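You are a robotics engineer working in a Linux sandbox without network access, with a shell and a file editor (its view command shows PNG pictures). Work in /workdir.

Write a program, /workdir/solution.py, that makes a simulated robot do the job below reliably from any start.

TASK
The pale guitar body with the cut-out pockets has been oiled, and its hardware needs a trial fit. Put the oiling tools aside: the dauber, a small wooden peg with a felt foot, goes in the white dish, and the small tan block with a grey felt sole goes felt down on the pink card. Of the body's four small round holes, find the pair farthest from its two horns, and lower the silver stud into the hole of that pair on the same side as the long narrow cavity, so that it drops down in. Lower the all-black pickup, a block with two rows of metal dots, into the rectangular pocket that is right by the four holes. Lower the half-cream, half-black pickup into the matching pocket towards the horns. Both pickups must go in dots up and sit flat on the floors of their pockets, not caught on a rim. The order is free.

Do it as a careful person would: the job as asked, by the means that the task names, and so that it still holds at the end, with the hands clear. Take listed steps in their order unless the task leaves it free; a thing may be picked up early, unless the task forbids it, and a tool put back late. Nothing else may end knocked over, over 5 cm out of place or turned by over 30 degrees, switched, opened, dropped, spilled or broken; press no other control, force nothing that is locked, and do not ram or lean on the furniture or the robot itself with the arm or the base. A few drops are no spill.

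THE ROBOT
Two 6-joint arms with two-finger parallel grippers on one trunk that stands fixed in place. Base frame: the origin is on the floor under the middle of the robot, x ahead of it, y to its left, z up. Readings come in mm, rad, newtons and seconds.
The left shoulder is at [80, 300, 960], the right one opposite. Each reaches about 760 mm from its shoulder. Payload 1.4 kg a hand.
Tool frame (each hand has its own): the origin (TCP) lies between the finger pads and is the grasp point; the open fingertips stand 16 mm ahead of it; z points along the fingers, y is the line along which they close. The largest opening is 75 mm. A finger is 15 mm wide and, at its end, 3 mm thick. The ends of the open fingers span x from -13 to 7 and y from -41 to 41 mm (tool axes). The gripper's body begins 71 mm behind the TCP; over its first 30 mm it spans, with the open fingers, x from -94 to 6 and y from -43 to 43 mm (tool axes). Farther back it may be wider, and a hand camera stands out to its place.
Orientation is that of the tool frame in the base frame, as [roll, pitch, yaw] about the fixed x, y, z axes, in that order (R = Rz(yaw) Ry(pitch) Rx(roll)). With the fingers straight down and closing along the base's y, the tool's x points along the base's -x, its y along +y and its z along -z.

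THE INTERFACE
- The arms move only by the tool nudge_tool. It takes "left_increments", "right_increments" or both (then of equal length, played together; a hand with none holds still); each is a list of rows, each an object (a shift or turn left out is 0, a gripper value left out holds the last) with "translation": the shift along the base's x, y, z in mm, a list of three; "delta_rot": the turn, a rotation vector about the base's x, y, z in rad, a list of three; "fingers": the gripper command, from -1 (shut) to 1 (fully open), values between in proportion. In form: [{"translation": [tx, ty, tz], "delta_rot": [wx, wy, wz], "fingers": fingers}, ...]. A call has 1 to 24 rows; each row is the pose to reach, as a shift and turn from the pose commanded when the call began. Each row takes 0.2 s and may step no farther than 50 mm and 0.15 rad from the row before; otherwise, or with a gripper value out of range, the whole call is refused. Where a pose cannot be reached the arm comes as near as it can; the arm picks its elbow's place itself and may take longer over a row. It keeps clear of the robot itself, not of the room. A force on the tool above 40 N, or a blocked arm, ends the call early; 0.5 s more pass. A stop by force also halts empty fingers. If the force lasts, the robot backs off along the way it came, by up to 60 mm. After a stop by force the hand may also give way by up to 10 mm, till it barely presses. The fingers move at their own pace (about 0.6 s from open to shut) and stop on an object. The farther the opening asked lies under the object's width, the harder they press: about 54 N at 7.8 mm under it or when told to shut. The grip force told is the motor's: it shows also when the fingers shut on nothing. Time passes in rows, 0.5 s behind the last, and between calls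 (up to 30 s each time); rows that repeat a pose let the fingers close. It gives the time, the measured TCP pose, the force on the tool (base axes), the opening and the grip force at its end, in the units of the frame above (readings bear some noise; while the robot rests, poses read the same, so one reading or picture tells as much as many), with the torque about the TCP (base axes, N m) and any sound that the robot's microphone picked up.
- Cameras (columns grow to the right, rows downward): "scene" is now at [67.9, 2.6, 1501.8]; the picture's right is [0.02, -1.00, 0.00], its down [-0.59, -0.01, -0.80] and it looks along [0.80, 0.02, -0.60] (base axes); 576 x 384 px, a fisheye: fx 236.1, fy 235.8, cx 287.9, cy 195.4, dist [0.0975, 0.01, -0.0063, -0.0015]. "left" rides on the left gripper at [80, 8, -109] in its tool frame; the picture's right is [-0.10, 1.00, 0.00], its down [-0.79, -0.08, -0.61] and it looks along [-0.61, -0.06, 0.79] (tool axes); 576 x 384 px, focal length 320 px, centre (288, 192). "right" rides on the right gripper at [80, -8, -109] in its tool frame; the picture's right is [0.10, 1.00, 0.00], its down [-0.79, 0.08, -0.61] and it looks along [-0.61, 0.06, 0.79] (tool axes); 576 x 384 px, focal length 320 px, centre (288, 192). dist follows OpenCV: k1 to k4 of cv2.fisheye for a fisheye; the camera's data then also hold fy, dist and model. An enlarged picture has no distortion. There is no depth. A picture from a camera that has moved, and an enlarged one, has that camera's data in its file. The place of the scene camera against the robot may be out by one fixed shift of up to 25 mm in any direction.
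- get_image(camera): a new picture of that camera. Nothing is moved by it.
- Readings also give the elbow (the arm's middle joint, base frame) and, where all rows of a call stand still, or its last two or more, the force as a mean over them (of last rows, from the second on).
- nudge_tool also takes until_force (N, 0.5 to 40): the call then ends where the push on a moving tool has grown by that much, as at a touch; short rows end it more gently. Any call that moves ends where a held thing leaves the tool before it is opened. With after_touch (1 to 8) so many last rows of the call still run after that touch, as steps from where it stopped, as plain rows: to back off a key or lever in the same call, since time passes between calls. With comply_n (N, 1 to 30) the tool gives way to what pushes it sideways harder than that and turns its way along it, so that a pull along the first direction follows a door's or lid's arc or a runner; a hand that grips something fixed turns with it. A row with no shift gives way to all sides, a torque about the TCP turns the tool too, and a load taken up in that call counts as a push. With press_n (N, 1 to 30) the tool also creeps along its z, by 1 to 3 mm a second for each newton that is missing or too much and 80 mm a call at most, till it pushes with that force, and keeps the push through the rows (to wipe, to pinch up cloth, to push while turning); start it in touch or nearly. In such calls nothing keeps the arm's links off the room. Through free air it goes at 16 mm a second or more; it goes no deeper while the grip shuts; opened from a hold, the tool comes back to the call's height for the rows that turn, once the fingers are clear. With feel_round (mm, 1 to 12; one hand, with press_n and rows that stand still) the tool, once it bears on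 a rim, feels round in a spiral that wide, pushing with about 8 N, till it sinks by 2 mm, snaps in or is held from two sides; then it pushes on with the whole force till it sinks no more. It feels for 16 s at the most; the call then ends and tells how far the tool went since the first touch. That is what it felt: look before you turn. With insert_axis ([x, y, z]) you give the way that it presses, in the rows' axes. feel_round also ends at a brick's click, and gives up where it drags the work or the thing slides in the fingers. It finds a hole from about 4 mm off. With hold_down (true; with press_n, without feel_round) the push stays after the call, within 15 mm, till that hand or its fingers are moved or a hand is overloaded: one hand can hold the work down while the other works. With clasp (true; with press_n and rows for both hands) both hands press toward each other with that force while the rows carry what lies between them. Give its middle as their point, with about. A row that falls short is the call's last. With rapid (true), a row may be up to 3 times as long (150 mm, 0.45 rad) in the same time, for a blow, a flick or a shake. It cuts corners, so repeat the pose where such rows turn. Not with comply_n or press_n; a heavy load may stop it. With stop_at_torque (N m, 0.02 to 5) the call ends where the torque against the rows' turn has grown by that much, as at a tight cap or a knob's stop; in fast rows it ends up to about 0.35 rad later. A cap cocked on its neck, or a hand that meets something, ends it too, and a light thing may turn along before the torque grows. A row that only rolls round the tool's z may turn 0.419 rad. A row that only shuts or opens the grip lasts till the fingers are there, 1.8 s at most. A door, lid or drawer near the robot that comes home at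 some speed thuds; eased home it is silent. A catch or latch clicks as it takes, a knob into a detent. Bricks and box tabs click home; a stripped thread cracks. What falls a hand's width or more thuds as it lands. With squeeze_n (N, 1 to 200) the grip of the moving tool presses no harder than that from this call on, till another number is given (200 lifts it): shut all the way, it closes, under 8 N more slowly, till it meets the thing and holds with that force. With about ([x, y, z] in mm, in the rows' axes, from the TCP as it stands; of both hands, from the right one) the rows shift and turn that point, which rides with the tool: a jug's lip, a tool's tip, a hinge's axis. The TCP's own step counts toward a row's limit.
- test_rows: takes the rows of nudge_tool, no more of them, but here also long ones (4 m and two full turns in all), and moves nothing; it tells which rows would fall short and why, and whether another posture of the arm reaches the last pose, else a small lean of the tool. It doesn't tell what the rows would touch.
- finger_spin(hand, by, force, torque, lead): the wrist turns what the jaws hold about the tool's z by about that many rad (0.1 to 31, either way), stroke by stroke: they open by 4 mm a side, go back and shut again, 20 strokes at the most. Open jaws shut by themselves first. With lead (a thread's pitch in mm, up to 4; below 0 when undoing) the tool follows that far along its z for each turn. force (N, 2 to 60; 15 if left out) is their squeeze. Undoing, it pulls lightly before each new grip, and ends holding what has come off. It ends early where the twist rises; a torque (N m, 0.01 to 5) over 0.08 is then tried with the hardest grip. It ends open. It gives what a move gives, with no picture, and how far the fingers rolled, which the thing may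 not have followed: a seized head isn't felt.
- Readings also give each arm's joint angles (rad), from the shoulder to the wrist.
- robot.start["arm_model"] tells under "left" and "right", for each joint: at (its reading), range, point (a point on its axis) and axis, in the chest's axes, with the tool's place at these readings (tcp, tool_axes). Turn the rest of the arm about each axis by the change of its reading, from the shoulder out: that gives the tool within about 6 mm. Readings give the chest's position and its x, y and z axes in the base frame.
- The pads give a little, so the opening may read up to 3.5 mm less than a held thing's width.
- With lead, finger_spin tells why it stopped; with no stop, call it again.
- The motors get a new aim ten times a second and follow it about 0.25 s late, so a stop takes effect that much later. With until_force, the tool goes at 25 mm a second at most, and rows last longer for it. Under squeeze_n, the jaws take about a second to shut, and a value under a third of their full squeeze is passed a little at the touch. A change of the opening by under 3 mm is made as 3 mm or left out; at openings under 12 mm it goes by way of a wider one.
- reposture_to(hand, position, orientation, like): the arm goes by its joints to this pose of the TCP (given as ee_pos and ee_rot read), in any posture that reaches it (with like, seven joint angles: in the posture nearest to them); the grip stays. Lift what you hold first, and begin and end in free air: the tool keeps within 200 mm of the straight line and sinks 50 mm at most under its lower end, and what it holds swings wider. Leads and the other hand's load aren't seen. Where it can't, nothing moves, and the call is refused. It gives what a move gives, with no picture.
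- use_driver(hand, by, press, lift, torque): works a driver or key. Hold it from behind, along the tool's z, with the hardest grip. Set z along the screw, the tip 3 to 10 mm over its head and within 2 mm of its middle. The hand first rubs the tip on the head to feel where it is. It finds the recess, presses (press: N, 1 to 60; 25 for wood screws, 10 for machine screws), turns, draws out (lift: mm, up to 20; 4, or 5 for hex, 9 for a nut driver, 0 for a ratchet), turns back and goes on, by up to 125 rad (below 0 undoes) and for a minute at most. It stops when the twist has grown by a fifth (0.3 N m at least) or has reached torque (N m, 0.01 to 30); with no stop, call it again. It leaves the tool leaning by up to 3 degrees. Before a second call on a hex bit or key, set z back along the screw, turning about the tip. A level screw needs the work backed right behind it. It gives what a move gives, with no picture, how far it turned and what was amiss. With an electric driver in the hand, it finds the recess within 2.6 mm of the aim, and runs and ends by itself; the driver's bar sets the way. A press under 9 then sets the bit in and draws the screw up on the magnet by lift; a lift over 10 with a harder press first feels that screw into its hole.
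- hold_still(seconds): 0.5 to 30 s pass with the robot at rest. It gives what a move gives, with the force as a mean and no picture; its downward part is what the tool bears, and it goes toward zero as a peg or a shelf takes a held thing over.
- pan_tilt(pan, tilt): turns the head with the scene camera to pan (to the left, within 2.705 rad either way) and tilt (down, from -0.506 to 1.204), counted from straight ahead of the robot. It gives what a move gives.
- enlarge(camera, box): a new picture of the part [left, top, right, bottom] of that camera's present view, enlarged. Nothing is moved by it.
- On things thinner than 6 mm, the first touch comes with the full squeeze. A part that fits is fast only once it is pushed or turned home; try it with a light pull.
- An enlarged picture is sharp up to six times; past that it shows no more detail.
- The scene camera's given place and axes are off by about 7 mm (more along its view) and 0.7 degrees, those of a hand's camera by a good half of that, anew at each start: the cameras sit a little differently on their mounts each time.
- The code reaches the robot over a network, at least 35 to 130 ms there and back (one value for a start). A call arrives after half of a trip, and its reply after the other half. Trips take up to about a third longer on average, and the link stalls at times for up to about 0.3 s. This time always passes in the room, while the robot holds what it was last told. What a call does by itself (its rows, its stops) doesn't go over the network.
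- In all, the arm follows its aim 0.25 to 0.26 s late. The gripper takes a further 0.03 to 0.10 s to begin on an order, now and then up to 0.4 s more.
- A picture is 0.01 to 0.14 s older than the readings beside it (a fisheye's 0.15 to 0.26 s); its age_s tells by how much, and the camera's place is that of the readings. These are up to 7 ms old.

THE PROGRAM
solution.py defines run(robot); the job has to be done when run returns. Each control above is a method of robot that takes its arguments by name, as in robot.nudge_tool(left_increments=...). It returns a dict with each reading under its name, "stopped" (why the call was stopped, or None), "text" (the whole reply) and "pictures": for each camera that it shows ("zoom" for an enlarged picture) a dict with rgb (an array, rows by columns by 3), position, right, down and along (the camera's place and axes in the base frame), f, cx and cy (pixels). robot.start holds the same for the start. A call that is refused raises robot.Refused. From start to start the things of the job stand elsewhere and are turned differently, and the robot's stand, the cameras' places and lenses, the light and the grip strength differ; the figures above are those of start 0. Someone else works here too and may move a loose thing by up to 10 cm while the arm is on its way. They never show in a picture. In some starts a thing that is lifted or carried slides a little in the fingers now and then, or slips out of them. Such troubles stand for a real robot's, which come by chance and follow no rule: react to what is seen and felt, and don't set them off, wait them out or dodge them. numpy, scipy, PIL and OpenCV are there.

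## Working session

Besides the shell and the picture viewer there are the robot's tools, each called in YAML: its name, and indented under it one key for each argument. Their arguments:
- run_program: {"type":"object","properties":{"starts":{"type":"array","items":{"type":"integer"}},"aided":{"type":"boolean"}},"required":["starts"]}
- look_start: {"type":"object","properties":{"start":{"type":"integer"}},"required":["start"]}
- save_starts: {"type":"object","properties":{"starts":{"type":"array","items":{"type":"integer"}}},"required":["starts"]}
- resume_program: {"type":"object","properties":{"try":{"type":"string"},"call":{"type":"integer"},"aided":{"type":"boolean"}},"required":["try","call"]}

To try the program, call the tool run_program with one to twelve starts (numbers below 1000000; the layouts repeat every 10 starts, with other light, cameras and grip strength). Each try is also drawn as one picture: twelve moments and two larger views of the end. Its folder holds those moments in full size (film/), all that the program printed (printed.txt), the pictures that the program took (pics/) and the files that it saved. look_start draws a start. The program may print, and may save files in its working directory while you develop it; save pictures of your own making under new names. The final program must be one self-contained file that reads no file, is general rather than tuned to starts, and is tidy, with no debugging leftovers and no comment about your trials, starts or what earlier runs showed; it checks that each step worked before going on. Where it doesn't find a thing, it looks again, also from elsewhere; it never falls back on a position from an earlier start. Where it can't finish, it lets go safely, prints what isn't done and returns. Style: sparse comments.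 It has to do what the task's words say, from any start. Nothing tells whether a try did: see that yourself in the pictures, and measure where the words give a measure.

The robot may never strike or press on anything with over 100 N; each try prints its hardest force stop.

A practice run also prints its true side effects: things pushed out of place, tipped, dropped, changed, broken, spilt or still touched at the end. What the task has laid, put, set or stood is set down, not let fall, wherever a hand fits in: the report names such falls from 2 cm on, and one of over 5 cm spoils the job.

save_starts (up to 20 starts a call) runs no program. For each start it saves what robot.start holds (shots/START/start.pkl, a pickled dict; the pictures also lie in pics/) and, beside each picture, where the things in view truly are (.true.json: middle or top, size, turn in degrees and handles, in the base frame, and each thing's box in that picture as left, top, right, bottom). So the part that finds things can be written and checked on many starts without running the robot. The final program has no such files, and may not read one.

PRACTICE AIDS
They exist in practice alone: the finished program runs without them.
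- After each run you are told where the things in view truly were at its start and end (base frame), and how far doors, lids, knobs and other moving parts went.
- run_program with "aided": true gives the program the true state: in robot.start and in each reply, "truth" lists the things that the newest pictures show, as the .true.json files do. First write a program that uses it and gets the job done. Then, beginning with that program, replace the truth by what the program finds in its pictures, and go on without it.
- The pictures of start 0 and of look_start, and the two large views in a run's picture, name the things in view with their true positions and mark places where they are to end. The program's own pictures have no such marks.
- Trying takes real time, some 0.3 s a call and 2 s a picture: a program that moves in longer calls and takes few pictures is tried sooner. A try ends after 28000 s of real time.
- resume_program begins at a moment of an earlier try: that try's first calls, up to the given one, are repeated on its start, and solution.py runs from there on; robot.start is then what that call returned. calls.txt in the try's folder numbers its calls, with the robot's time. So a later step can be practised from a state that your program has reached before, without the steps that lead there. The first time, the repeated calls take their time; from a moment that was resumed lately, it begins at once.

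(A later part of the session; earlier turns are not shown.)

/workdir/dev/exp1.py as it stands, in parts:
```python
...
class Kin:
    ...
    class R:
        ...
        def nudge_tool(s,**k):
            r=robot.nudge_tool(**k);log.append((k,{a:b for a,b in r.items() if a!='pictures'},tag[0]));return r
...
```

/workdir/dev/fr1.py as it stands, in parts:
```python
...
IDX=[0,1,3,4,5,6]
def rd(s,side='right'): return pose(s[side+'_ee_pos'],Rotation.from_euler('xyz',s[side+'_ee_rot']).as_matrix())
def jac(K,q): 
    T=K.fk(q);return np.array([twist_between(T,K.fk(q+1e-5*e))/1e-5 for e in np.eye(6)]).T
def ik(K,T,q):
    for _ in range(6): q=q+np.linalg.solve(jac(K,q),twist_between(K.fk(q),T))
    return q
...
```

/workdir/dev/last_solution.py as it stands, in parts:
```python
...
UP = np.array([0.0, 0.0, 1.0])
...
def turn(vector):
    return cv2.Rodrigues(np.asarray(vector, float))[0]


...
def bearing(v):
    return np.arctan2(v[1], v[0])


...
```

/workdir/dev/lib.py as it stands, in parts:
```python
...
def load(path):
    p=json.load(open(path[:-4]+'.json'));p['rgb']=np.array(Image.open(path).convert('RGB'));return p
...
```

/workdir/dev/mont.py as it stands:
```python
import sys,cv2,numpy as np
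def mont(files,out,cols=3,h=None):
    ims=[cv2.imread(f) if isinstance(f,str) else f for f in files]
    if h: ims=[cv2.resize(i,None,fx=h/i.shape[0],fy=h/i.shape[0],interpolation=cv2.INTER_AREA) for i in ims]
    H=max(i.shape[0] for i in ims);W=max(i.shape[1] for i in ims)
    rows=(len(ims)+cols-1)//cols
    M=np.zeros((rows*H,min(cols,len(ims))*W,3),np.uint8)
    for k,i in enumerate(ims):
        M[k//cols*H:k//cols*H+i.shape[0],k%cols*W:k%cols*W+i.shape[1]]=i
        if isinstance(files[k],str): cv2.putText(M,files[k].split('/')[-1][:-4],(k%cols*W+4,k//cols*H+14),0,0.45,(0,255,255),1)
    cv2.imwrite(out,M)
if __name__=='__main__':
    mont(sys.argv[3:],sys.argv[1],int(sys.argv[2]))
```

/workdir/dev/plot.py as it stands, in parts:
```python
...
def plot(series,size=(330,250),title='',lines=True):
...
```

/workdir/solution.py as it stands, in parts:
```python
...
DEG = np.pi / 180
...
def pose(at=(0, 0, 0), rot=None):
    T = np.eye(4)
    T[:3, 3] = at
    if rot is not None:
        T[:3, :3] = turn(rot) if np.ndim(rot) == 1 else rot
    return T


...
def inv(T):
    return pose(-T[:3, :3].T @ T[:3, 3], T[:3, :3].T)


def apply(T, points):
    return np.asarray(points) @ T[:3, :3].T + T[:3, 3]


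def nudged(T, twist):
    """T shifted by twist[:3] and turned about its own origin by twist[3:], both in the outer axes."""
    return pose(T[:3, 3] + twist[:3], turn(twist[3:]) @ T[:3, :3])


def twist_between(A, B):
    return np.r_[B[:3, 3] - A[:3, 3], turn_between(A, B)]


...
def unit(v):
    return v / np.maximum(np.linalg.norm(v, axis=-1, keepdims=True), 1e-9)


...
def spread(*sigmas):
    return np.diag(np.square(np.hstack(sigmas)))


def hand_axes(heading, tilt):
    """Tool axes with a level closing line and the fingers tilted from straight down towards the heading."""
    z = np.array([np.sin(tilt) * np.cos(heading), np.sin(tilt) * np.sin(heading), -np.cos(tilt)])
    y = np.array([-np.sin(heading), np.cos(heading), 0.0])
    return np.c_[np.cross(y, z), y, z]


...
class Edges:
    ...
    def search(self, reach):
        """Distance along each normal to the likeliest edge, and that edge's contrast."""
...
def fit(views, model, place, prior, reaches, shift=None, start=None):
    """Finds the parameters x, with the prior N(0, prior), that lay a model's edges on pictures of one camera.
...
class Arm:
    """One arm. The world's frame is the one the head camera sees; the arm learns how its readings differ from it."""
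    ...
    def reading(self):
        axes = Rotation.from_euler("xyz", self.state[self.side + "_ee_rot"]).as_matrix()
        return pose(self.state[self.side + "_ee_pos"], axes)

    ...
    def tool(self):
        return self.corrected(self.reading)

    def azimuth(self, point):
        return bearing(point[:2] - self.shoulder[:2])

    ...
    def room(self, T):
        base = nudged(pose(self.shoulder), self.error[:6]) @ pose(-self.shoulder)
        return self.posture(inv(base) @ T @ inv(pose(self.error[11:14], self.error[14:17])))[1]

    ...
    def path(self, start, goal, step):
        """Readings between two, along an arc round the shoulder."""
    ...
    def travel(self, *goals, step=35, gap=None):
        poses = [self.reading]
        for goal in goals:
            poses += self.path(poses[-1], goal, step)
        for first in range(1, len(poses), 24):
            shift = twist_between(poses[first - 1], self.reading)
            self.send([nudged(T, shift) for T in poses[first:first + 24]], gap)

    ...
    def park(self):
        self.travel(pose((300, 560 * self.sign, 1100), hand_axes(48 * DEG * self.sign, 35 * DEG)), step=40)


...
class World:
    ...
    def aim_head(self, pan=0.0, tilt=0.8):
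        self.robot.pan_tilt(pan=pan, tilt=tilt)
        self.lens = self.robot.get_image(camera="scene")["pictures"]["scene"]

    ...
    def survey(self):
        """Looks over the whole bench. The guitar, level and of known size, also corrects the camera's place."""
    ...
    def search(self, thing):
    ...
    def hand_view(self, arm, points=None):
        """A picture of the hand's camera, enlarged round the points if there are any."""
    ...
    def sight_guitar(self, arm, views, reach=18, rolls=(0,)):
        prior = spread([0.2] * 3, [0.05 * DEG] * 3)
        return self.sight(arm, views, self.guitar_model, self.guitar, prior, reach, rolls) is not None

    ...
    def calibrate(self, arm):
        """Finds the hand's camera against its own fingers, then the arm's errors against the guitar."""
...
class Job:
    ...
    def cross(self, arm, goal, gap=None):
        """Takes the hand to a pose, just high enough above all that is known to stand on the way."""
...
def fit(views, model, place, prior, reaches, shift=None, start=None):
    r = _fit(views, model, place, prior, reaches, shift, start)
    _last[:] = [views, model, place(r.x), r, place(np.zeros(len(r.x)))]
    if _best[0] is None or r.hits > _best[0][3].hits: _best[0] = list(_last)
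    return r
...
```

```bash
cd /workdir; sed -n '/take stud ok/,$p' runs/015_start21/trace.txt | cut -c1-200 | head -40; python3 dev/mont.py m.png 3 $(ls runs/015_start21/fit_*held.jpg | head -6)
```

```text
take stud ok
    send r 5 t 38.5 miss [ 1.3  0.1 -9. ] gap 11.5 F [-2.1, -0.4, -4.2] room 0.94 [ -27.6 -194.6   81.5] head 5.4 tilt 41.7 roll -0.1  
    send r 1 t 39.3 miss [ 0.2  0.2 -2.4] gap 11.5 F [-0.6, 0.0, -3.3] room 0.93 [ -28.3 -194.5   86.3] head 5.5 tilt 42.1 roll -0.0  
    send r 9 t 41.9 miss [-1.8 -0.6 12.9] gap 11.5 F [6.4, 5.2, 4.4] room 0.35 [-53.2  81.9 103.2] head 34.6 tilt 43.7 roll 0.1  
    send r 3 t 43.0 miss [ 0.4  0.3 -5.7] gap 11.5 F [5.8, 3.8, 2.7] room 0.56 [-51.3  82.6  48.7] head 34.8 tilt 41.4 roll -0.0  
  held #15 share 1.00 hits 157 moved(cam) [0.4 0.2 1.1] [-1.5  0.1  0.9] [-46.5  86.5  12.3] yaw 28.9 lean 1.1 pad in thing [-0.1  0.1 32.1] 
  guitar True #16 share 0.98 hits 384 moved(cam) [3.  2.4 0.7] [-0.3 -0.   0.4] tool [-50.3  79.8  45.9] head 34.9 tilt 41.1 roll -0.5
    send r 1 t 44.2 miss [ 0.7 -1.2  1.5] gap 11.5 F [0.0, 0.3, -0.1] room 0.56 [-50.9  80.7  45.4] head 34.8 tilt 41.1 roll -0.6  
    send r 1 t 44.9 miss [ 0.4 -0.2  2. ] gap 11.5 F [3.3, 2.3, 2.7] room 0.56 [-51.3  81.9  45.8] head 34.9 tilt 41.2 roll -0.7  
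  held #17 share 1.00 hits 160 moved(cam) [ 0.   0.1 -0.1] [-0.4  0.   0.2] [-46.4  85.3   9.5] yaw 29.1 lean 0.8 pad in thing [ 0.1  0.2 32.1] 
  guitar True #18 share 0.79 hits 297 moved(cam) [ 1.6 -0.1  0. ] [0.1 0.  0. ] tool [-50.5  81.   45.9] head 34.9 tilt 41.3 roll -0.7
    send r 1 t 46.1 miss [-0.4  0.1  2.4] gap 11.5 F [-2.1, -2.1, -1.3] room 0.56 [-51.8  82.4  44.6] head 34.6 tilt 41.2 roll -1.4  
    send r 1 t 46.8 miss [0.4 0.  2.1] gap 11.5 F [-0.6, -0.6, 0.9] room 0.55 [-51.3  82.6  44.2] head 34.8 tilt 40.9 roll -1.3  
    send r 1 t 65.0 miss [  4.4   5.2 -10.4] gap 11.5 F [3.5, 2.3, 9.2] room 1.00 [-46.   88.6  31.8] head 34.5 tilt 54.8 roll -1.4  
  held #19 share 0.99 hits 143 moved(cam) [ 0.1 -0.7 -7.5] [ 3.8  0.2 -0.1] [-39.9  91.9  -3. ] yaw 28.8 lean 10.5 pad in thing [ 5.5  0.9 31.6] 
  guitar True #20 share 0.98 hits 355 moved(cam) [ 3.1 -3.8 -1.4] [0.4 0.1 0.7] tool [-43.8  87.6  34.9] head 34.4 tilt 55.3 roll -2.1
    send r 2 t 66.4 miss [ -1.7  -0.5 -10. ] gap 11.5 F [-1.2, -0.8, 3.6] room 0.99 [-45.6  87.   35.1] head 34.1 tilt 54.7 roll -1.8  
    send r 2 t 67.4 miss [ 0.3 -0.6 -6.2] gap 11.5 F [-4.4, -3.6, 2.8] room 0.72 [-45.7  85.3  35. ] head 34.8 tilt 45.6 roll -1.4  
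    send r 1 t 68.2 miss [-1.8 -0.9 -5.3] gap 11.5 F [-2.7, -1.5, 3.7] room 0.67 [-47.9  84.7  35.8] head 34.8 tilt 43.8 roll -1.1  
    send r 1 t 68.9 miss [-4.1 -2.6 -5.9] gap 11.5 F [-1.9, -0.8, 3.2] room 0.66 [-50.8  82.9  35.4] head 34.8 tilt 42.7 roll -1.1  
  held #21 share 0.90 hits 143 moved(cam) [-0.8  1.6  0.9] [-0.1 -0.1 -0.9] [-49.6  82.2   1.4] yaw 29.0 lean 1.9 pad in thing [ 4.5  1.  30.1] 
  guitar True #22 share 0.93 hits 310 moved(cam) [-0.3 -0.1 -0.3] [0. 0. 0.] tool [-50.7  83.3  35.5] head 34.8 tilt 42.7 roll -1.2
    send r 1 t 70.1 miss [-1.8 -2.4 -2.8] gap 11.5 F [6.7, 5.3, 7.1] room 0.66 [-49.7  82.4  35.7] head 35.0 tilt 42.8 roll -0.1  
    send r 1 t 70.9 miss [-2.2 -2.  -3.2] gap 11.5 F [-2.3, -2.4, 1.7] room 0.67 [-49.9  82.6  35.2] head 34.9 tilt 43.0 roll -0.1  
    send r 1 t 71.7 miss [-2.7 -1.2 -3.1] gap 11.5 F [-0.1, 0.0, 3.7] room 0.67 [-50.4  83.5  35.4] head 34.9 tilt 43.1 roll 0.1  
    send r 1 t 76.6 miss [ 1.2 -0.9 -4. ] gap 11.5 F [-0.4, 0.7, 0.8] room 0.70 [-49.2  82.6  31.3] head 34.8 tilt 43.6 roll 0.2 stopped in row 1 (right hand): it sank and bears again, or is held from
  held #23 share 0.71 hits 116 moved(cam) [-0. -1.  2.] [ 0.8 -0.  -0.3] [-46.6  83.9  -4.1] yaw 28.9 lean 1.4 pad in thing [ 2.3  0.6 31.4] 
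  guitar True #24 share 0.92 hits 324 moved(cam) [-0.8  2.7  0.2] [-0.3 -0.1 -0.2] tool [-49.9  82.7  29.1] head 34.8 tilt 43.3 roll 0.4
    send r 2 t 78.0 miss [  0.5  -0.6 -10.5] gap 11.5 F [-8.6, -5.6, -6.7] room 0.68 [-49.5  82.   29.4] head 34.6 tilt 42.8 roll 0.4  
    send r 2 t 78.9 miss [-0.5 -0.8 -9.2] gap 11.5 F [3.8, 2.9, -1.2] room 0.68 [-50.8  83.6  30.7] head 34.9 tilt 42.9 roll 0.4  
    send r 2 t 80.0 miss [-0.3 -1.4 -8.5] gap 11.5 F [11.5, 8.7, -0.9] room 0.69 [-50.8  83.3  31.5] head 34.7 tilt 43.3 roll 0.2  
    send r 2 t 81.0 miss [-0.4 -1.3 -8.3] gap 11.5 F [7.6, 5.4, -1.9] room 0.70 [-50.9  83.4  31.9] head 34.7 tilt 43.6 roll 0.1  
  held #25 share 0.83 hits 118 moved(cam) [-0.1  0.   1.1] [-0.2 -0.  -0.2] [-47.4  85.2  -3.6] yaw 28.9 lean 1.3 pad in thing [ 1.3  0.4 31.5] 
  guitar False #26 share 0.44 hits 153 moved(cam) [-0.1  2.1  0.2] [-0. -0.  0.] tool [-50.9  83.4  31.9] head 34.7 tilt 43.6 roll 0.1
    send r 1 t 82.1 miss [ 0.2 -0.7 -6.7] gap 11.5 F [1.6, -0.3, -7.4] room 0.70 [-50.9  83.5  32.1] head 34.6 tilt 43.6 roll 0.3  
    send r 1 t 82.9 miss [ 0.2 -0.7 -5.4] gap 11.5 F [8.5, 5.1, -4.5] room 0.69 [-50.9  83.5  33.4] head 34.3 tilt 43.6 roll 0.1  
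    send r 1 t 83.7 miss [-0.6 -0.9 -4.7] gap 11.5 F [11.8, 9.4, -3.7] room 0.70 [-51.7  83.3  34.4] head 34.4 tilt 43.9 roll 0.3  
    send r 1 t 106.0 miss [ 1.4  1.9 -6.1] gap 11.3 F [0.1, -0.2, 3.9] room 1.03 [-49.3  86.1  27.5] head 34.5 tilt 54.4 roll 1.0  
  held #27 share 0.98 hits 117 moved(cam) [-0.   0.1 -5.6] [ 3.7  0.3 -0.1] [-45.   88.6  -6.8] yaw 28.6 lean 6.0 pad in thing [ 4.8  0.9 31.1] 
  guitar True #28 share 0.94 hits 375 moved(cam) [ 2.  -0.3  0.7] [-0.1  0.1  0.2] tool [-48.5  84.3  27.6] head 34.4 tilt 54.3 roll 0.8
```

View /workdir/m.png

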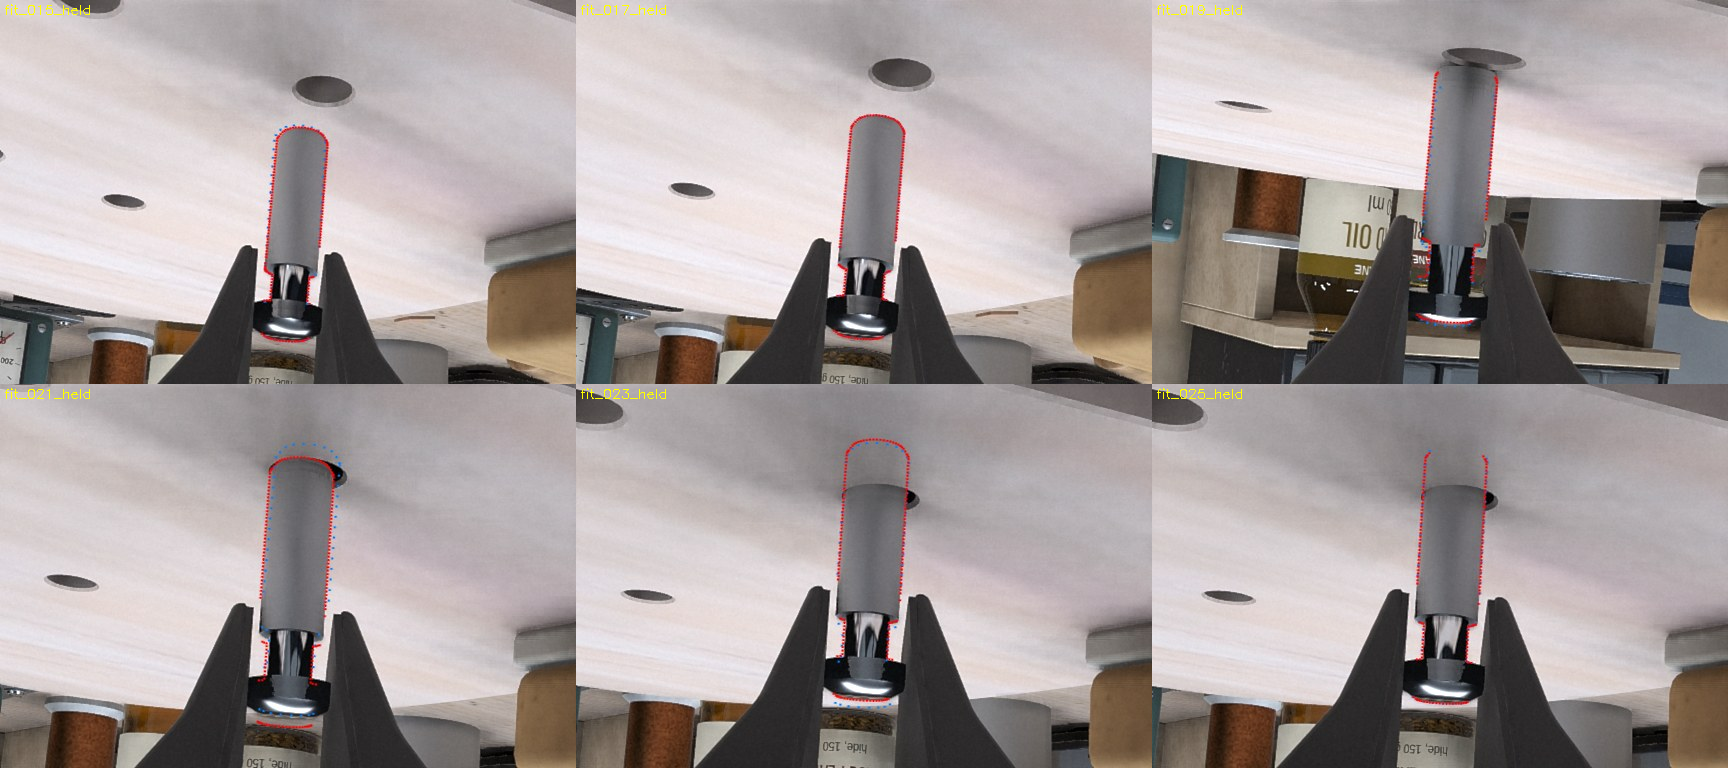

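```bash
cd /workdir; python3 dev/mont.py m.png 1 runs/015_start21/fit_016_guitar.jpg runs/015_start21/fit_018_guitar.jpg runs/013_start21/fit_056_guitar.jpg
```

```text
(no output)
```

View /workdir/m.png

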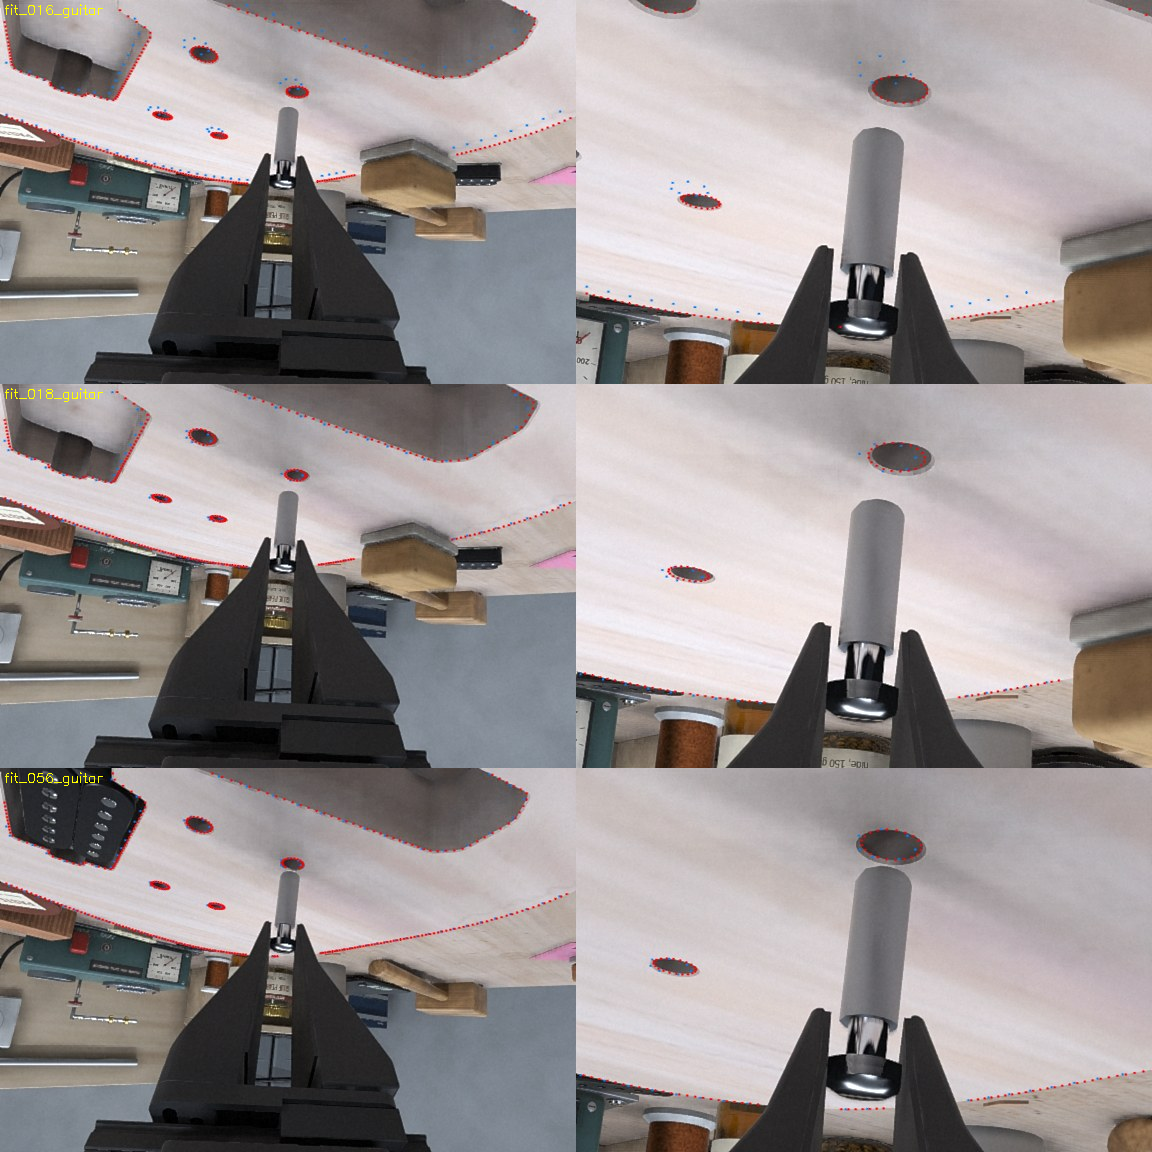

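```bash
cd /workdir; cat > dev/exp3.py <<'E'
import pickle
class Kin:
    def __init__(s,m):
        idx=[0,1,3,4,5,6]
        s.at=np.array(m['at'])[idx]
        s.pt=np.array(m['point'])[idx]+[0,0,960]; s.ax=np.array(m['axis'])[idx]
        s.T0=pose(np.array(m['tcp'])+[0,0,960],np.array(m['tool_axes']).T)
    def fk(s,q):
        T=np.eye(4)
        for p,a,d in zip(s.pt,s.ax,q-s.at): T=T@pose(p,unit(a)*d)@pose(-p)
        return T@s.T0
def run(robot):
    job=Job(robot);world=job.world
    for arm in job.arms:
        arm.travel(pose(arm.reading[:3, 3] + [-15, 0, 110], arm.reading[:3, :3]));arm.park()
    world.aim_head();world.survey()
    for thing in world.things: world.search(thing)
    world.calibrate(arm);K=Kin(robot.start['arm_model']['right'])
    q=lambda: np.array(arm.state['right_joint angles'])[[0,1,3,4,5,6]]
    at=apply(world.guitar,[-51,82,60])
    job.cross(arm,pose(at,hand_axes(arm.azimuth(at),40*DEG)),20)
    log=[]
    def look(tag,d):
        v=world.hand_view(arm);eye=arm.tool@arm.mount
        r=fit([v],world.guitar_model,lambda x:inv(nudged(eye,x))@world.guitar,spread([4]*3,[1*DEG]*3),[12,8,8,6,4,4,3,2,2],(18,3))
        log.append((tag,d,{a:b for a,b in arm.state.items() if a!='pictures'},arm.tool,nudged(eye,r.x)@inv(arm.mount),r.share))
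    def raw(t,n=1):
        arm.state=robot.nudge_tool(right_increments=[{'translation':list(map(float,t[:3]*(i+1)/n)),'delta_rot':list(map(float,t[3:]*(i+1)/n))} for i in range(n)])
    world.sight_guitar(arm,[world.hand_view(arm)])
    for j in range(6):
        for sgn,n in ((-1,5),(1,9),(-1,4)):
            for _ in range(n):
                d=np.zeros(6);d[j]=sgn*[.002,.006,.004,.006,.006,.006][j]
                t=twist_between(K.fk(q()),K.fk(q()+d));raw(t);look('j%d'%j,d)
    for _ in range(6):
        raw(np.zeros(6));look('still',np.zeros(6))
    for _ in range(2):
        for sgn in (1,-1):
            for _ in range(10):
                t=np.r_[0,0,sgn*2.5,0,0,0];raw(t);look('z',t)
    pickle.dump((log,{k:v for k,v in robot.start.items() if k!='pictures'}),open('log.pkl','wb'))
E
cat dev/parts/*.py dev/exp3.py > solution.py
```

```text
(no output)
```

run_program:
  starts: [21,23]

```text
start 21: the program ran to its end; ended at 165 s after 330 calls; force stops 0; side effects: none; picture: runs/016_start21/film.png
truly, at the start (base frame, mm): lower tailpiece hole top [522.0, 28.0, 916.0], turned -15.0 degrees; felt oil dauber middle [564.0, -163.0, 943.0], turned -90.0 degrees; felt waxing block middle [530.0, 140.0, 958.0], turned -90.0 degrees; build card middle [460.0, 447.0, 901.0], turned 138.0 degrees; black pickup middle [567.0, 328.0, 910.0], turned -121.0 degrees; bridge pickup pocket top [563.0, -55.0, 924.0], turned -90.0 degrees; cream striped pickup middle [460.0, -270.0, 910.0], turned -90.0 degrees; neck pickup pocket top [564.0, -153.0, 924.0], turned -90.0 degrees; tool drawer middle [600.0, 370.0, 740.0], slid to 0.0 (shut 0.0, open 360.0); hardware drawer middle [600.0, -410.0, 740.0], slid to 0.0 (shut 0.0, open 360.0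); guitar body middle [569.0, -56.0, 921.0], turned -90.0 degrees; drilled stud holder middle [705.0, -400.0, 911.0], turned -108.0 degrees; clamp drawer middle [600.0, -20.0, 740.0], slid to 0.0 (shut 0.0, open 360.0)
truly, at the end (base frame, mm): lower tailpiece hole top [522.0, 28.0, 916.0], turned -15.0 degrees; felt oil dauber middle [564.0, -163.0, 943.0], turned -90.0 degrees; felt waxing block middle [530.0, 140.0, 958.0], turned -90.0 degrees; build card middle [460.0, 447.0, 901.0], turned 138.0 degrees; black pickup middle [567.0, 328.0, 910.0], turned -121.0 degrees; bridge pickup pocket top [563.0, -55.0, 924.0], turned -90.0 degrees; neck pickup pocket top [564.0, -153.0, 924.0], turned -90.0 degrees; guitar body middle [569.0, -56.0, 921.0], turned -90.0 degrees; clamp drawer middle [600.0, -20.0, 740.0], slid to 0.0 (shut 0.0, open 360.0); wax tin lid middle [792.0, -92.0, 920.0], turned -62.0 degrees; cream pickup bobbin middle [892.0, 45.0, 906.0], turned -102.0 degrees; rough heel block middle [887.0, -72.0, 917.0], turned 70.0 degrees; black pickup bobbin middle [880.0, 130.0, 906.0], turned -55.0 degrees; rough maple caul middle [867.0, -180.0, 911.0], turned 115.0 degrees; winder switch middle [924.0, -12.0, 930.0], turned to -14.0 degrees (shut -14.0, open 14.0); sanding block middle [808.0, -267.0, 915.0], turned -10.0 degrees
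truly, parts that move: tool drawer slides from 0 (shut) to 360 (open) mm: 0 at the start, 0 to 0 on the way, 0 at the end; hardware drawer slides from 0 (shut) to 360 (open) mm: 0 at the start, 0 to 0 on the way, 0 at the end; clamp drawer slides from 0 (shut) to 360 (open) mm: 0 at the start, 0 to 0 on the way, 0 at the end; winder switch turns from -14 (shut) to 14 (open) degrees: -14 at the start, -14 to -14 on the way, -14 at the end

start 23: the program ran to its end; ended at 180 s after 329 calls; force stops 0; side effects: none; picture: runs/016_start23/film.png
truly, at the start (base frame, mm): bridge stud middle [600.0, -200.0, 918.0], turned -90.0 degrees; lower tailpiece hole top [572.0, 78.0, 916.0], turned -15.0 degrees; felt oil dauber middle [614.0, -113.0, 943.0], turned -90.0 degrees; white oil dish middle [636.0, -332.0, 918.0], turned 49.0 degrees; felt waxing block middle [580.0, 190.0, 958.0], turned -90.0 degrees; build card middle [488.0, 367.0, 901.0], turned -72.0 degrees; bridge pickup pocket top [613.0, -5.0, 924.0], turned -90.0 degrees; cream striped pickup middle [510.0, -220.0, 910.0], turned -90.0 degrees; neck pickup pocket top [614.0, -103.0, 924.0], turned -90.0 degrees; hardware drawer middle [650.0, -360.0, 740.0], slid to 0.0 (shut 0.0, open 360.0); tool drawer middle [650.0, 420.0, 740.0], slid to 0.0 (shut 0.0, open 360.0); guitar body middle [619.0, -6.0, 921.0], turned -90.0 degrees; drilled stud holder middle [755.0, -350.0, 911.0], turned -108.0 degrees; clamp drawer middle [650.0, 30.0, 740.0], slid to 0.0 (shut 0.0, open 360.0)
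truly, at the end (base frame, mm): lower tailpiece hole top [572.0, 78.0, 916.0], turned -15.0 degrees; white oil dish middle [636.0, -332.0, 918.0], turned 49.0 degrees; felt waxing block middle [580.0, 190.0, 958.0], turned -90.0 degrees; build card middle [488.0, 367.0, 901.0], turned -72.0 degrees; black pickup middle [597.0, 404.0, 910.0], turned 96.0 degrees; bridge pickup pocket top [613.0, -5.0, 924.0], turned -90.0 degrees; guitar body middle [619.0, -6.0, 921.0], turned -90.0 degrees; clamp drawer middle [650.0, 30.0, 740.0], slid to 0.0 (shut 0.0, open 360.0); wax tin lid middle [842.0, -42.0, 920.0], turned -62.0 degrees; black pickup bobbin middle [930.0, 180.0, 906.0], turned -55.0 degrees; rough heel block middle [937.0, -22.0, 917.0], turned 70.0 degrees; winder switch middle [974.0, 38.0, 930.0], turned to -14.0 degrees (shut -14.0, open 14.0); rough maple caul middle [917.0, -130.0, 911.0], turned 115.0 degrees; counter zero key middle [980.0, 71.0, 928.0], slid to -0.0 (shut 0.0, open 2.0); lid middle [935.0, 275.0, 1023.0], turned -125.0 degrees; sanding block middle [858.0, -217.0, 915.0], turned -10.0 degrees
truly, parts that move: hardware drawer slides from 0 (shut) to 360 (open) mm: 0 at the start, 0 to 0 on the way, 0 at the end; tool drawer slides from 0 (shut) to 360 (open) mm: 0 at the start, 0 to 0 on the way, 0 at the end; clamp drawer slides from 0 (shut) to 360 (open) mm: 0 at the start, 0 to 0 on the way, 0 at the end; winder switch turns from -14 (shut) to 14 (open) degrees: -14 at the start, -14 to -14 on the way, -14 at the end; counter zero key slides from 0 (shut) to 2 (open) mm: -0 at the start, -0 to -0 on the way, -0 at the end
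```

```bash
cd /workdir/dev; cat > fr3.py <<'E'
from fr1 import *
ims=[]
for run in ('016_start21','016_start23'):
    log,st=pickle.load(open(f'/workdir/runs/{run}/log.pkl','rb'))
    az=bearing(log[0][3][:2,3]-[60,-300]);R=turn(-az*UP)
    def loc(t): return np.r_[R@t[:3],R@t[3:]*1e3]
    rdg=np.array([loc(twist_between(log[0][3],l[3])) for l in log]);cam=np.array([loc(twist_between(log[0][3],l[4])) for l in log]);n=np.arange(len(log))
    K=Kin(st['arm_model']['right']);J=jac(K,np.array(log[0][2]['right_joint angles'])[IDX])
    cmd=np.cumsum([loc(J@l[1] if l[0][0]=='j' else l[1]) for l in log],0);cmd-=cmd[0]
    print(run,'share',np.min([l[5] for l in log]),'std of diff',np.diff(cam-rdg,axis=0).std(0))
    for i,nm in enumerate(['radial','across','z']):
        ims.append(plot([(n,rdg[:,i]),(n,cam[:,i]),(n,(cam-rdg)[:,i]),(n,cmd[:,i])],(1500,230),run+' '+nm+' blue reading, red camera, green diff, orange cmd'))
cv2.imwrite('/workdir/m.png',np.vstack(ims))
E
python3 fr3.py
```

```text
016_start21 share 0.9387096774193548 std of diff [0.14 0.44 0.32 0.72 1.01 1.06]
016_start23 share 0.8888888888888888 std of diff [0.19 0.48 0.34 0.61 1.09 1.38]
```

View /workdir/m.png

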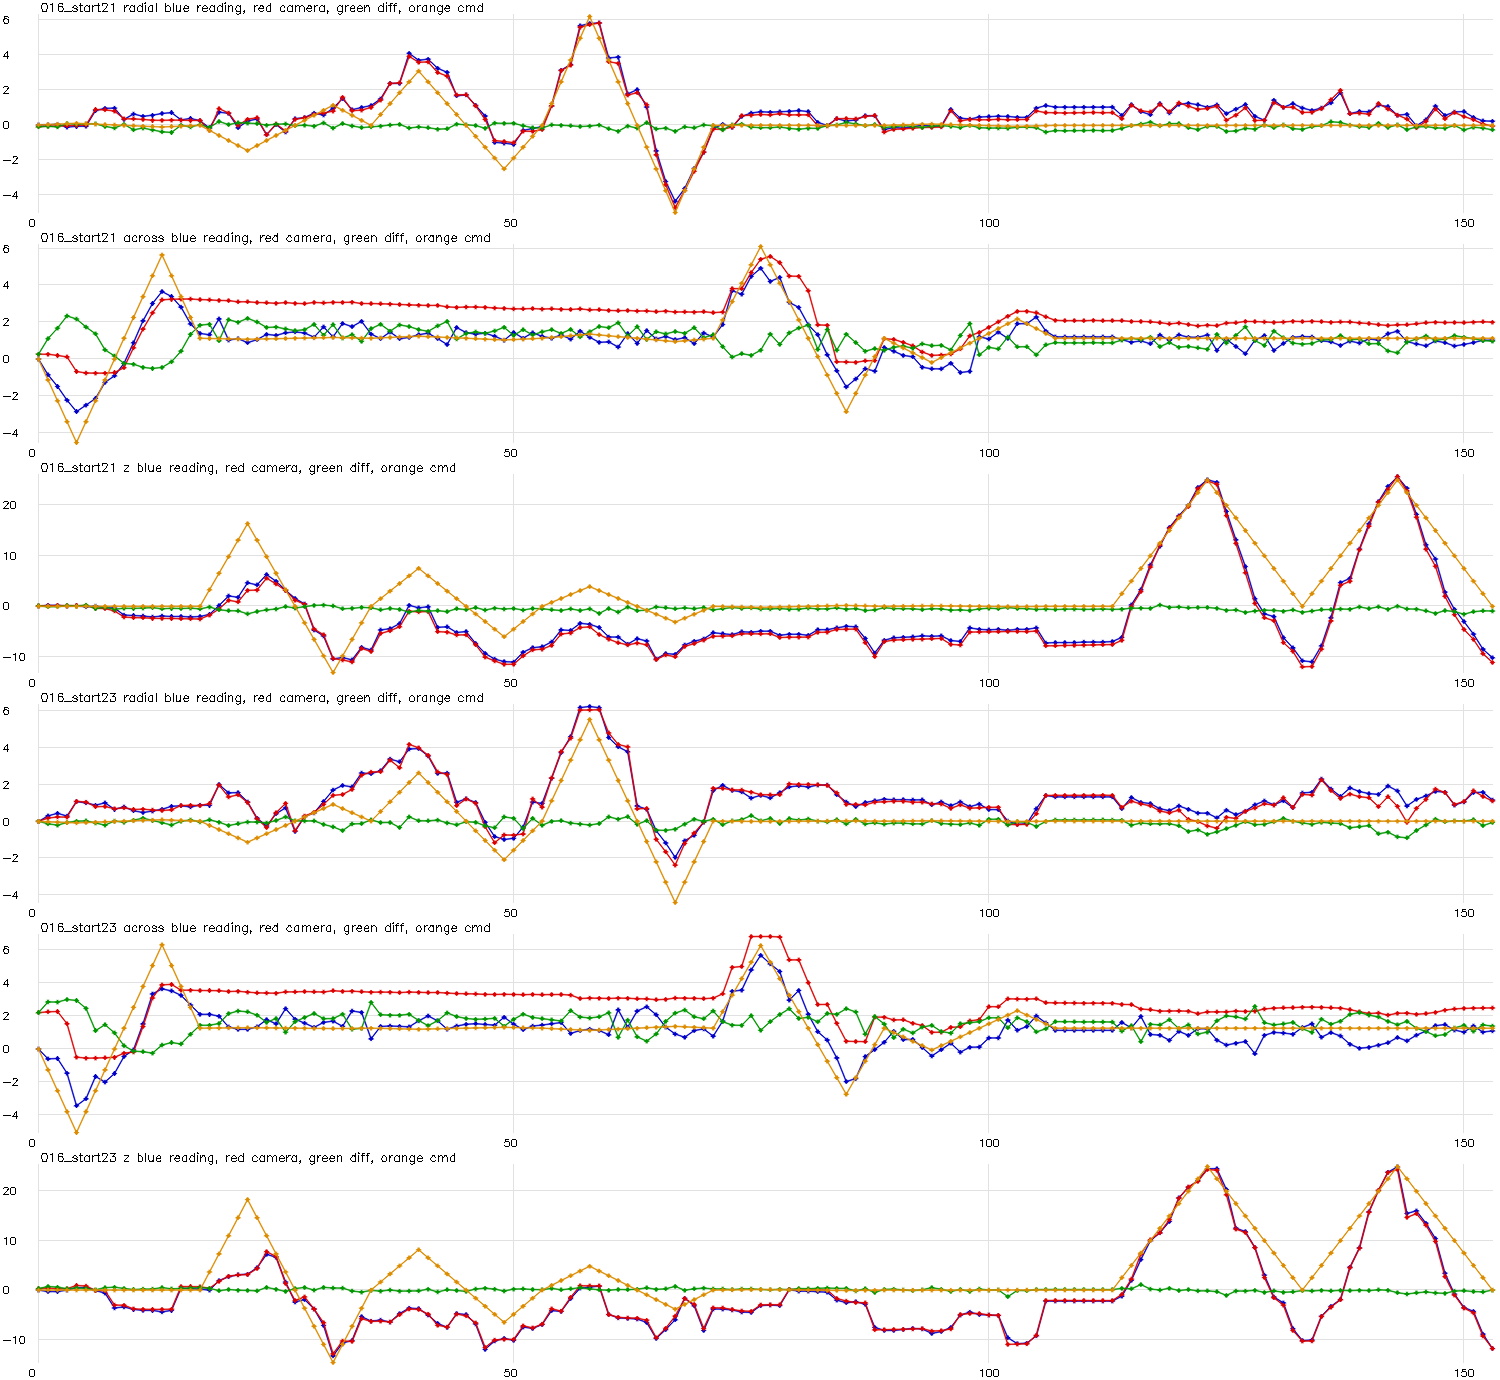

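```bash
cd /workdir; cat > dev/exp4.py <<'E'
import pickle
def run(robot):
    log=[]
    class R:
        start=robot.start
        def nudge_tool(s,**k):
            r=robot.nudge_tool(**k);log.append((k,{a:b for a,b in r.items() if a!='pictures'}));return r
    rb=R();arms=[Arm(rb,s) for s in ('left','right')]
    rng=np.random.default_rng(int(abs(robot.start['right_ee_pos'][0]*10)))
    for arm in arms:
        arm.travel(pose(arm.reading[:3,3]+[-15,0,130],arm.reading[:3,:3]));arm.park()
    for arm in arms:
        arm.state=log[-1][1]
        def ok(T): return arm.room(T)>.2 and 1005<T[2,3]<1090 and T[0,3]<630
        for _ in range(14):
            while True:
                az=arm.sign*rng.uniform(-40,25)*DEG;r=rng.uniform(380,640)
                T=pose((60+r*np.cos(az),300*arm.sign+r*np.sin(az),rng.uniform(1015,1060)),hand_axes(az+rng.normal()*.3,rng.uniform(25,55)*DEG))
                if ok(T) and all(arm.room(P)>.1 for P in arm.path(arm.reading,T,30)): break
            arm.travel(T)
            for _ in range(9):
                for _ in range(50):
                    d=rng.normal(size=3)*rng.choice([2,5,12,25])*[[.15,.15,1],[1,1,1],[.4,.4,1]][rng.integers(3)]
                    T=nudged(arm.reading,np.r_[d,rng.normal(size=3)*.004])
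                    if ok(T): arm.travel(T,step=rng.choice([8,8,20]));break
        arm.park()
    pickle.dump((log,{k:v for k,v in robot.start.items() if k!='pictures'}),open('log.pkl','wb'))
E
cat dev/parts/*.py dev/exp4.py > solution.py
```

```text
(no output)
```

run_program:
  starts: [21,22,25,27]

```text
start 21: the program ran to its end; ended at 321 s after 286 calls; force stops 0; side effects: none; picture: runs/017_start21/film.png
truly, at the start (base frame, mm): lower tailpiece hole top [522.0, 28.0, 916.0], turned -15.0 degrees; felt oil dauber middle [564.0, -163.0, 943.0], turned -90.0 degrees; felt waxing block middle [530.0, 140.0, 958.0], turned -90.0 degrees; build card middle [460.0, 447.0, 901.0], turned 138.0 degrees; black pickup middle [567.0, 328.0, 910.0], turned -121.0 degrees; bridge pickup pocket top [563.0, -55.0, 924.0], turned -90.0 degrees; cream striped pickup middle [460.0, -270.0, 910.0], turned -90.0 degrees; neck pickup pocket top [564.0, -153.0, 924.0], turned -90.0 degrees; tool drawer middle [600.0, 370.0, 740.0], slid to 0.0 (shut 0.0, open 360.0); hardware drawer middle [600.0, -410.0, 740.0], slid to 0.0 (shut 0.0, open 360.0); guitar body middle [569.0, -56.0, 921.0], turned -90.0 degrees; drilled stud holder middle [705.0, -400.0, 911.0], turned -108.0 degrees; clamp drawer middle [600.0, -20.0, 740.0], slid to 0.0 (shut 0.0, open 360.0)
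truly, at the end (base frame, mm): lower tailpiece hole top [522.0, 28.0, 916.0], turned -15.0 degrees; felt oil dauber middle [564.0, -163.0, 943.0], turned -90.0 degrees; white oil dish middle [501.0, -419.0, 918.0], turned 48.0 degrees; felt waxing block middle [569.0, 63.0, 958.0], turned -87.0 degrees; build card middle [460.0, 447.0, 901.0], turned 138.0 degrees; black pickup middle [567.0, 328.0, 910.0], turned -121.0 degrees; bridge pickup pocket top [563.0, -55.0, 924.0], turned -90.0 degrees; cream striped pickup middle [460.0, -270.0, 910.0], turned -90.0 degrees; neck pickup pocket top [564.0, -153.0, 924.0], turned -90.0 degrees
truly, parts that move: tool drawer slides from 0 (shut) to 360 (open) mm: 0 at the start, 0 to 0 on the way, 0 at the end; hardware drawer slides from 0 (shut) to 360 (open) mm: 0 at the start, 0 to 0 on the way, 0 at the end; clamp drawer slides from 0 (shut) to 360 (open) mm: 0 at the start, 0 to 0 on the way, 0 at the end

start 22: the program ran to its end; ended at 323 s after 286 calls; force stops 0; side effects: none; picture: runs/017_start22/film.png
truly, at the start (base frame, mm): lower tailpiece hole top [522.0, 28.0, 916.0], turned -15.0 degrees; felt oil dauber middle [564.0, -163.0, 943.0], turned -90.0 degrees; felt waxing block middle [530.0, 140.0, 958.0], turned -90.0 degrees; black pickup middle [474.0, 311.0, 910.0], turned -49.0 degrees; bridge pickup pocket top [563.0, -55.0, 924.0], turned -90.0 degrees; cream striped pickup middle [460.0, -270.0, 910.0], turned -90.0 degrees; neck pickup pocket top [564.0, -153.0, 924.0], turned -90.0 degrees; tool drawer middle [600.0, 370.0, 740.0], slid to 0.0 (shut 0.0, open 360.0); hardware drawer middle [600.0, -410.0, 740.0], slid to 0.0 (shut 0.0, open 360.0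); guitar body middle [569.0, -56.0, 921.0], turned -90.0 degrees; drilled stud holder middle [705.0, -400.0, 911.0], turned -108.0 degrees; clamp drawer middle [600.0, -20.0, 740.0], slid to 0.0 (shut 0.0, open 360.0)
truly, at the end (base frame, mm): lower tailpiece hole top [522.0, 28.0, 916.0], turned -15.0 degrees; felt oil dauber middle [564.0, -163.0, 943.0], turned -90.0 degrees; white oil dish middle [538.0, -420.0, 918.0], turned -34.0 degrees; felt waxing block middle [530.0, 140.0, 958.0], turned -90.0 degrees; build card middle [542.0, 436.0, 901.0], turned -59.0 degrees; black pickup middle [474.0, 311.0, 910.0], turned -49.0 degrees; bridge pickup pocket top [563.0, -55.0, 924.0], turned -90.0 degrees; cream striped pickup middle [460.0, -270.0, 910.0], turned -90.0 degrees; neck pickup pocket top [564.0, -153.0, 924.0], turned -90.0 degrees; wooden mallet middle [712.0, 505.0, 930.0], turned 88.0 degrees
truly, parts that move: tool drawer slides from 0 (shut) to 360 (open) mm: 0 at the start, 0 to 0 on the way, 0 at the end; hardware drawer slides from 0 (shut) to 360 (open) mm: 0 at the start, 0 to 0 on the way, 0 at the end; clamp drawer slides from 0 (shut) to 360 (open) mm: 0 at the start, 0 to 0 on the way, 0 at the end; winder switch turns from -14 (shut) to 14 (open) degrees: -14 at the start, -14 to -14 on the way, -14 at the end

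start 25: the program ran to its end; ended at 315 s after 286 calls; force stops 0; side effects: none; picture: runs/017_start25/film.png
truly, at the start (base frame, mm): lower tailpiece hole top [522.0, 28.0, 916.0], turned -15.0 degrees; felt oil dauber middle [564.0, -163.0, 943.0], turned -90.0 degrees; white oil dish middle [591.0, -431.0, 918.0], turned -80.0 degrees; felt waxing block middle [530.0, 140.0, 958.0], turned -90.0 degrees; build card middle [439.0, 428.0, 901.0], turned 177.0 degrees; black pickup middle [468.0, 315.0, 910.0], turned 127.0 degrees; bridge pickup pocket top [563.0, -55.0, 924.0], turned -90.0 degrees; cream striped pickup middle [460.0, -270.0, 910.0], turned -90.0 degrees; neck pickup pocket top [564.0, -153.0, 924.0], turned -90.0 degrees; tool drawer middle [600.0, 370.0, 740.0], slid to 0.0 (shut 0.0, open 360.0); hardware drawer middle [600.0, -410.0, 740.0], slid to 0.0 (shut 0.0, open 360.0); guitar body middle [569.0, -56.0, 921.0], turned -90.0 degrees; drilled stud holder middle [705.0, -400.0, 911.0], turned -108.0 degrees; clamp drawer middle [600.0, -20.0, 740.0], slid to 0.0 (shut 0.0, open 360.0)
truly, at the end (base frame, mm): lower tailpiece hole top [522.0, 28.0, 916.0], turned -15.0 degrees; felt oil dauber middle [564.0, -163.0, 943.0], turned -90.0 degrees; white oil dish middle [591.0, -431.0, 918.0], turned -80.0 degrees; felt waxing block middle [530.0, 140.0, 958.0], turned -90.0 degrees; build card middle [439.0, 428.0, 901.0], turned 177.0 degrees; black pickup middle [468.0, 315.0, 910.0], turned 127.0 degrees; bridge pickup pocket top [563.0, -55.0, 924.0], turned -90.0 degrees; cream striped pickup middle [460.0, -270.0, 910.0], turned -90.0 degrees; neck pickup pocket top [564.0, -153.0, 924.0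], turned -90.0 degrees
truly, parts that move: tool drawer slides from 0 (shut) to 360 (open) mm: 0 at the start, 0 to 0 on the way, 0 at the end; hardware drawer slides from 0 (shut) to 360 (open) mm: 0 at the start, 0 to 0 on the way, 0 at the end; clamp drawer slides from 0 (shut) to 360 (open) mm: 0 at the start, 0 to 0 on the way, 0 at the end

start 27: the program ran to its end; ended at 302 s after 286 calls; force stops 0; side effects: none; picture: runs/017_start27/film.png
truly, at the start (base frame, mm): bridge stud middle [550.0, -250.0, 918.0], turned -90.0 degrees; lower tailpiece hole top [522.0, 28.0, 916.0], turned -15.0 degrees; felt oil dauber middle [564.0, -163.0, 943.0], turned -90.0 degrees; white oil dish middle [497.0, -395.0, 918.0], turned -118.0 degrees; felt waxing block middle [530.0, 140.0, 958.0], turned -90.0 degrees; build card middle [482.0, 449.0, 901.0], turned 67.0 degrees; black pickup middle [612.0, 243.0, 910.0], turned 103.0 degrees; bridge pickup pocket top [563.0, -55.0, 924.0], turned -90.0 degrees; cream striped pickup middle [460.0, -270.0, 910.0], turned -90.0 degrees; neck pickup pocket top [564.0, -153.0, 924.0], turned -90.0 degrees; tool drawer middle [600.0, 370.0, 740.0], slid to 0.0 (shut 0.0, open 360.0); hardware drawer middle [600.0, -410.0, 740.0], slid to 0.0 (shut 0.0, open 360.0); guitar body middle [569.0, -56.0, 921.0], turned -90.0 degrees; drilled stud holder middle [705.0, -400.0, 911.0], turned -108.0 degrees; clamp drawer middle [600.0, -20.0, 740.0], slid to 0.0 (shut 0.0, open 360.0)
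truly, at the end (base frame, mm): bridge stud middle [550.0, -250.0, 918.0], turned -90.0 degrees; lower tailpiece hole top [522.0, 28.0, 916.0], turned -15.0 degrees; felt oil dauber middle [564.0, -163.0, 943.0], turned -90.0 degrees; white oil dish middle [497.0, -395.0, 918.0], turned -118.0 degrees; felt waxing block middle [530.0, 140.0, 958.0], turned -90.0 degrees; build card middle [482.0, 449.0, 901.0], turned 67.0 degrees; black pickup middle [612.0, 243.0, 910.0], turned 103.0 degrees; bridge pickup pocket top [563.0, -55.0, 924.0], turned -90.0 degrees; cream striped pickup middle [460.0, -270.0, 910.0], turned -90.0 degrees; neck pickup pocket top [564.0, -153.0, 924.0], turned -90.0 degrees
truly, parts that move: tool drawer slides from 0 (shut) to 360 (open) mm: 0 at the start, 0 to 0 on the way, 0 at the end; hardware drawer slides from 0 (shut) to 360 (open) mm: 0 at the start, 0 to 0 on the way, 0 at the end; clamp drawer slides from 0 (shut) to 360 (open) mm: 0 at the start, 0 to 0 on the way, 0 at the end
```

```bash
cd /workdir/dev; cat > fr4.py <<'E'
from fr1 import *
def data4(run):
    log,st=pickle.load(open(f'/workdir/runs/{run}/log.pkl','rb'));out=[];prev=st
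    for k,r in log:
        side='left' if 'left_increments' in k else 'right';K=Kin(st['arm_model'][side]);rows=k[side+'_increments']
        T0=rd(prev,side);q0=ik(K,T0,np.array(prev[side+'_joint angles'])[IDX]);qs=[q0]
        for row in rows:
            T=nudged(T0,np.r_[row['translation'],row['delta_rot']]);qs.append(ik(K,T,qs[-1]))
        T1=rd(r,side);q1=ik(K,T1,qs[-1])
        out.append(dict(run=run,side=side,qs=np.array(qs),q1=q1,miss=twist_between(T,T1),J=jac(K,q1),short='short' in r['text'],T=T,T0=T0,F=np.r_[np.array(r[side+'_contact_force'])/1000,r[side+'_moment']]));prev=r
    return out
if __name__=='__main__':
    D=sum((data4('017_start%d'%s) for s in (21,22,25,27)),[]);pickle.dump(D,open('fr4.pkl','wb'))
E
python3 fr4.py; cat > fr5.py <<'E'
from fr1 import *
D=pickle.load(open('fr4.pkl','rb'));print(len(D),sum(d['short'] for d in D))
ims=[]
for j in (1,2,3):
    dq=np.array([d['qs'][-1,j]-d['qs'][0,j] for d in D])*1e3;m=np.array([(d['q1']-d['qs'][-1])[j] for d in D])*1e3
    prev=np.r_[0,dq[:-1]];ok=(np.abs(dq)<120)&(np.abs(m)<70)
    ims.append(plot([(dq[k],m[k]) for k in (ok&(prev<-20),ok&(prev>20),ok&(np.abs(prev)<=20))],(1400,400),'j%d miss vs dq; blue prev<0, red prev>0'%j,False))
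cv2.imwrite('/workdir/m.png',np.vstack(ims))
E
python3 fr5.py
```

```text
1144 0
```

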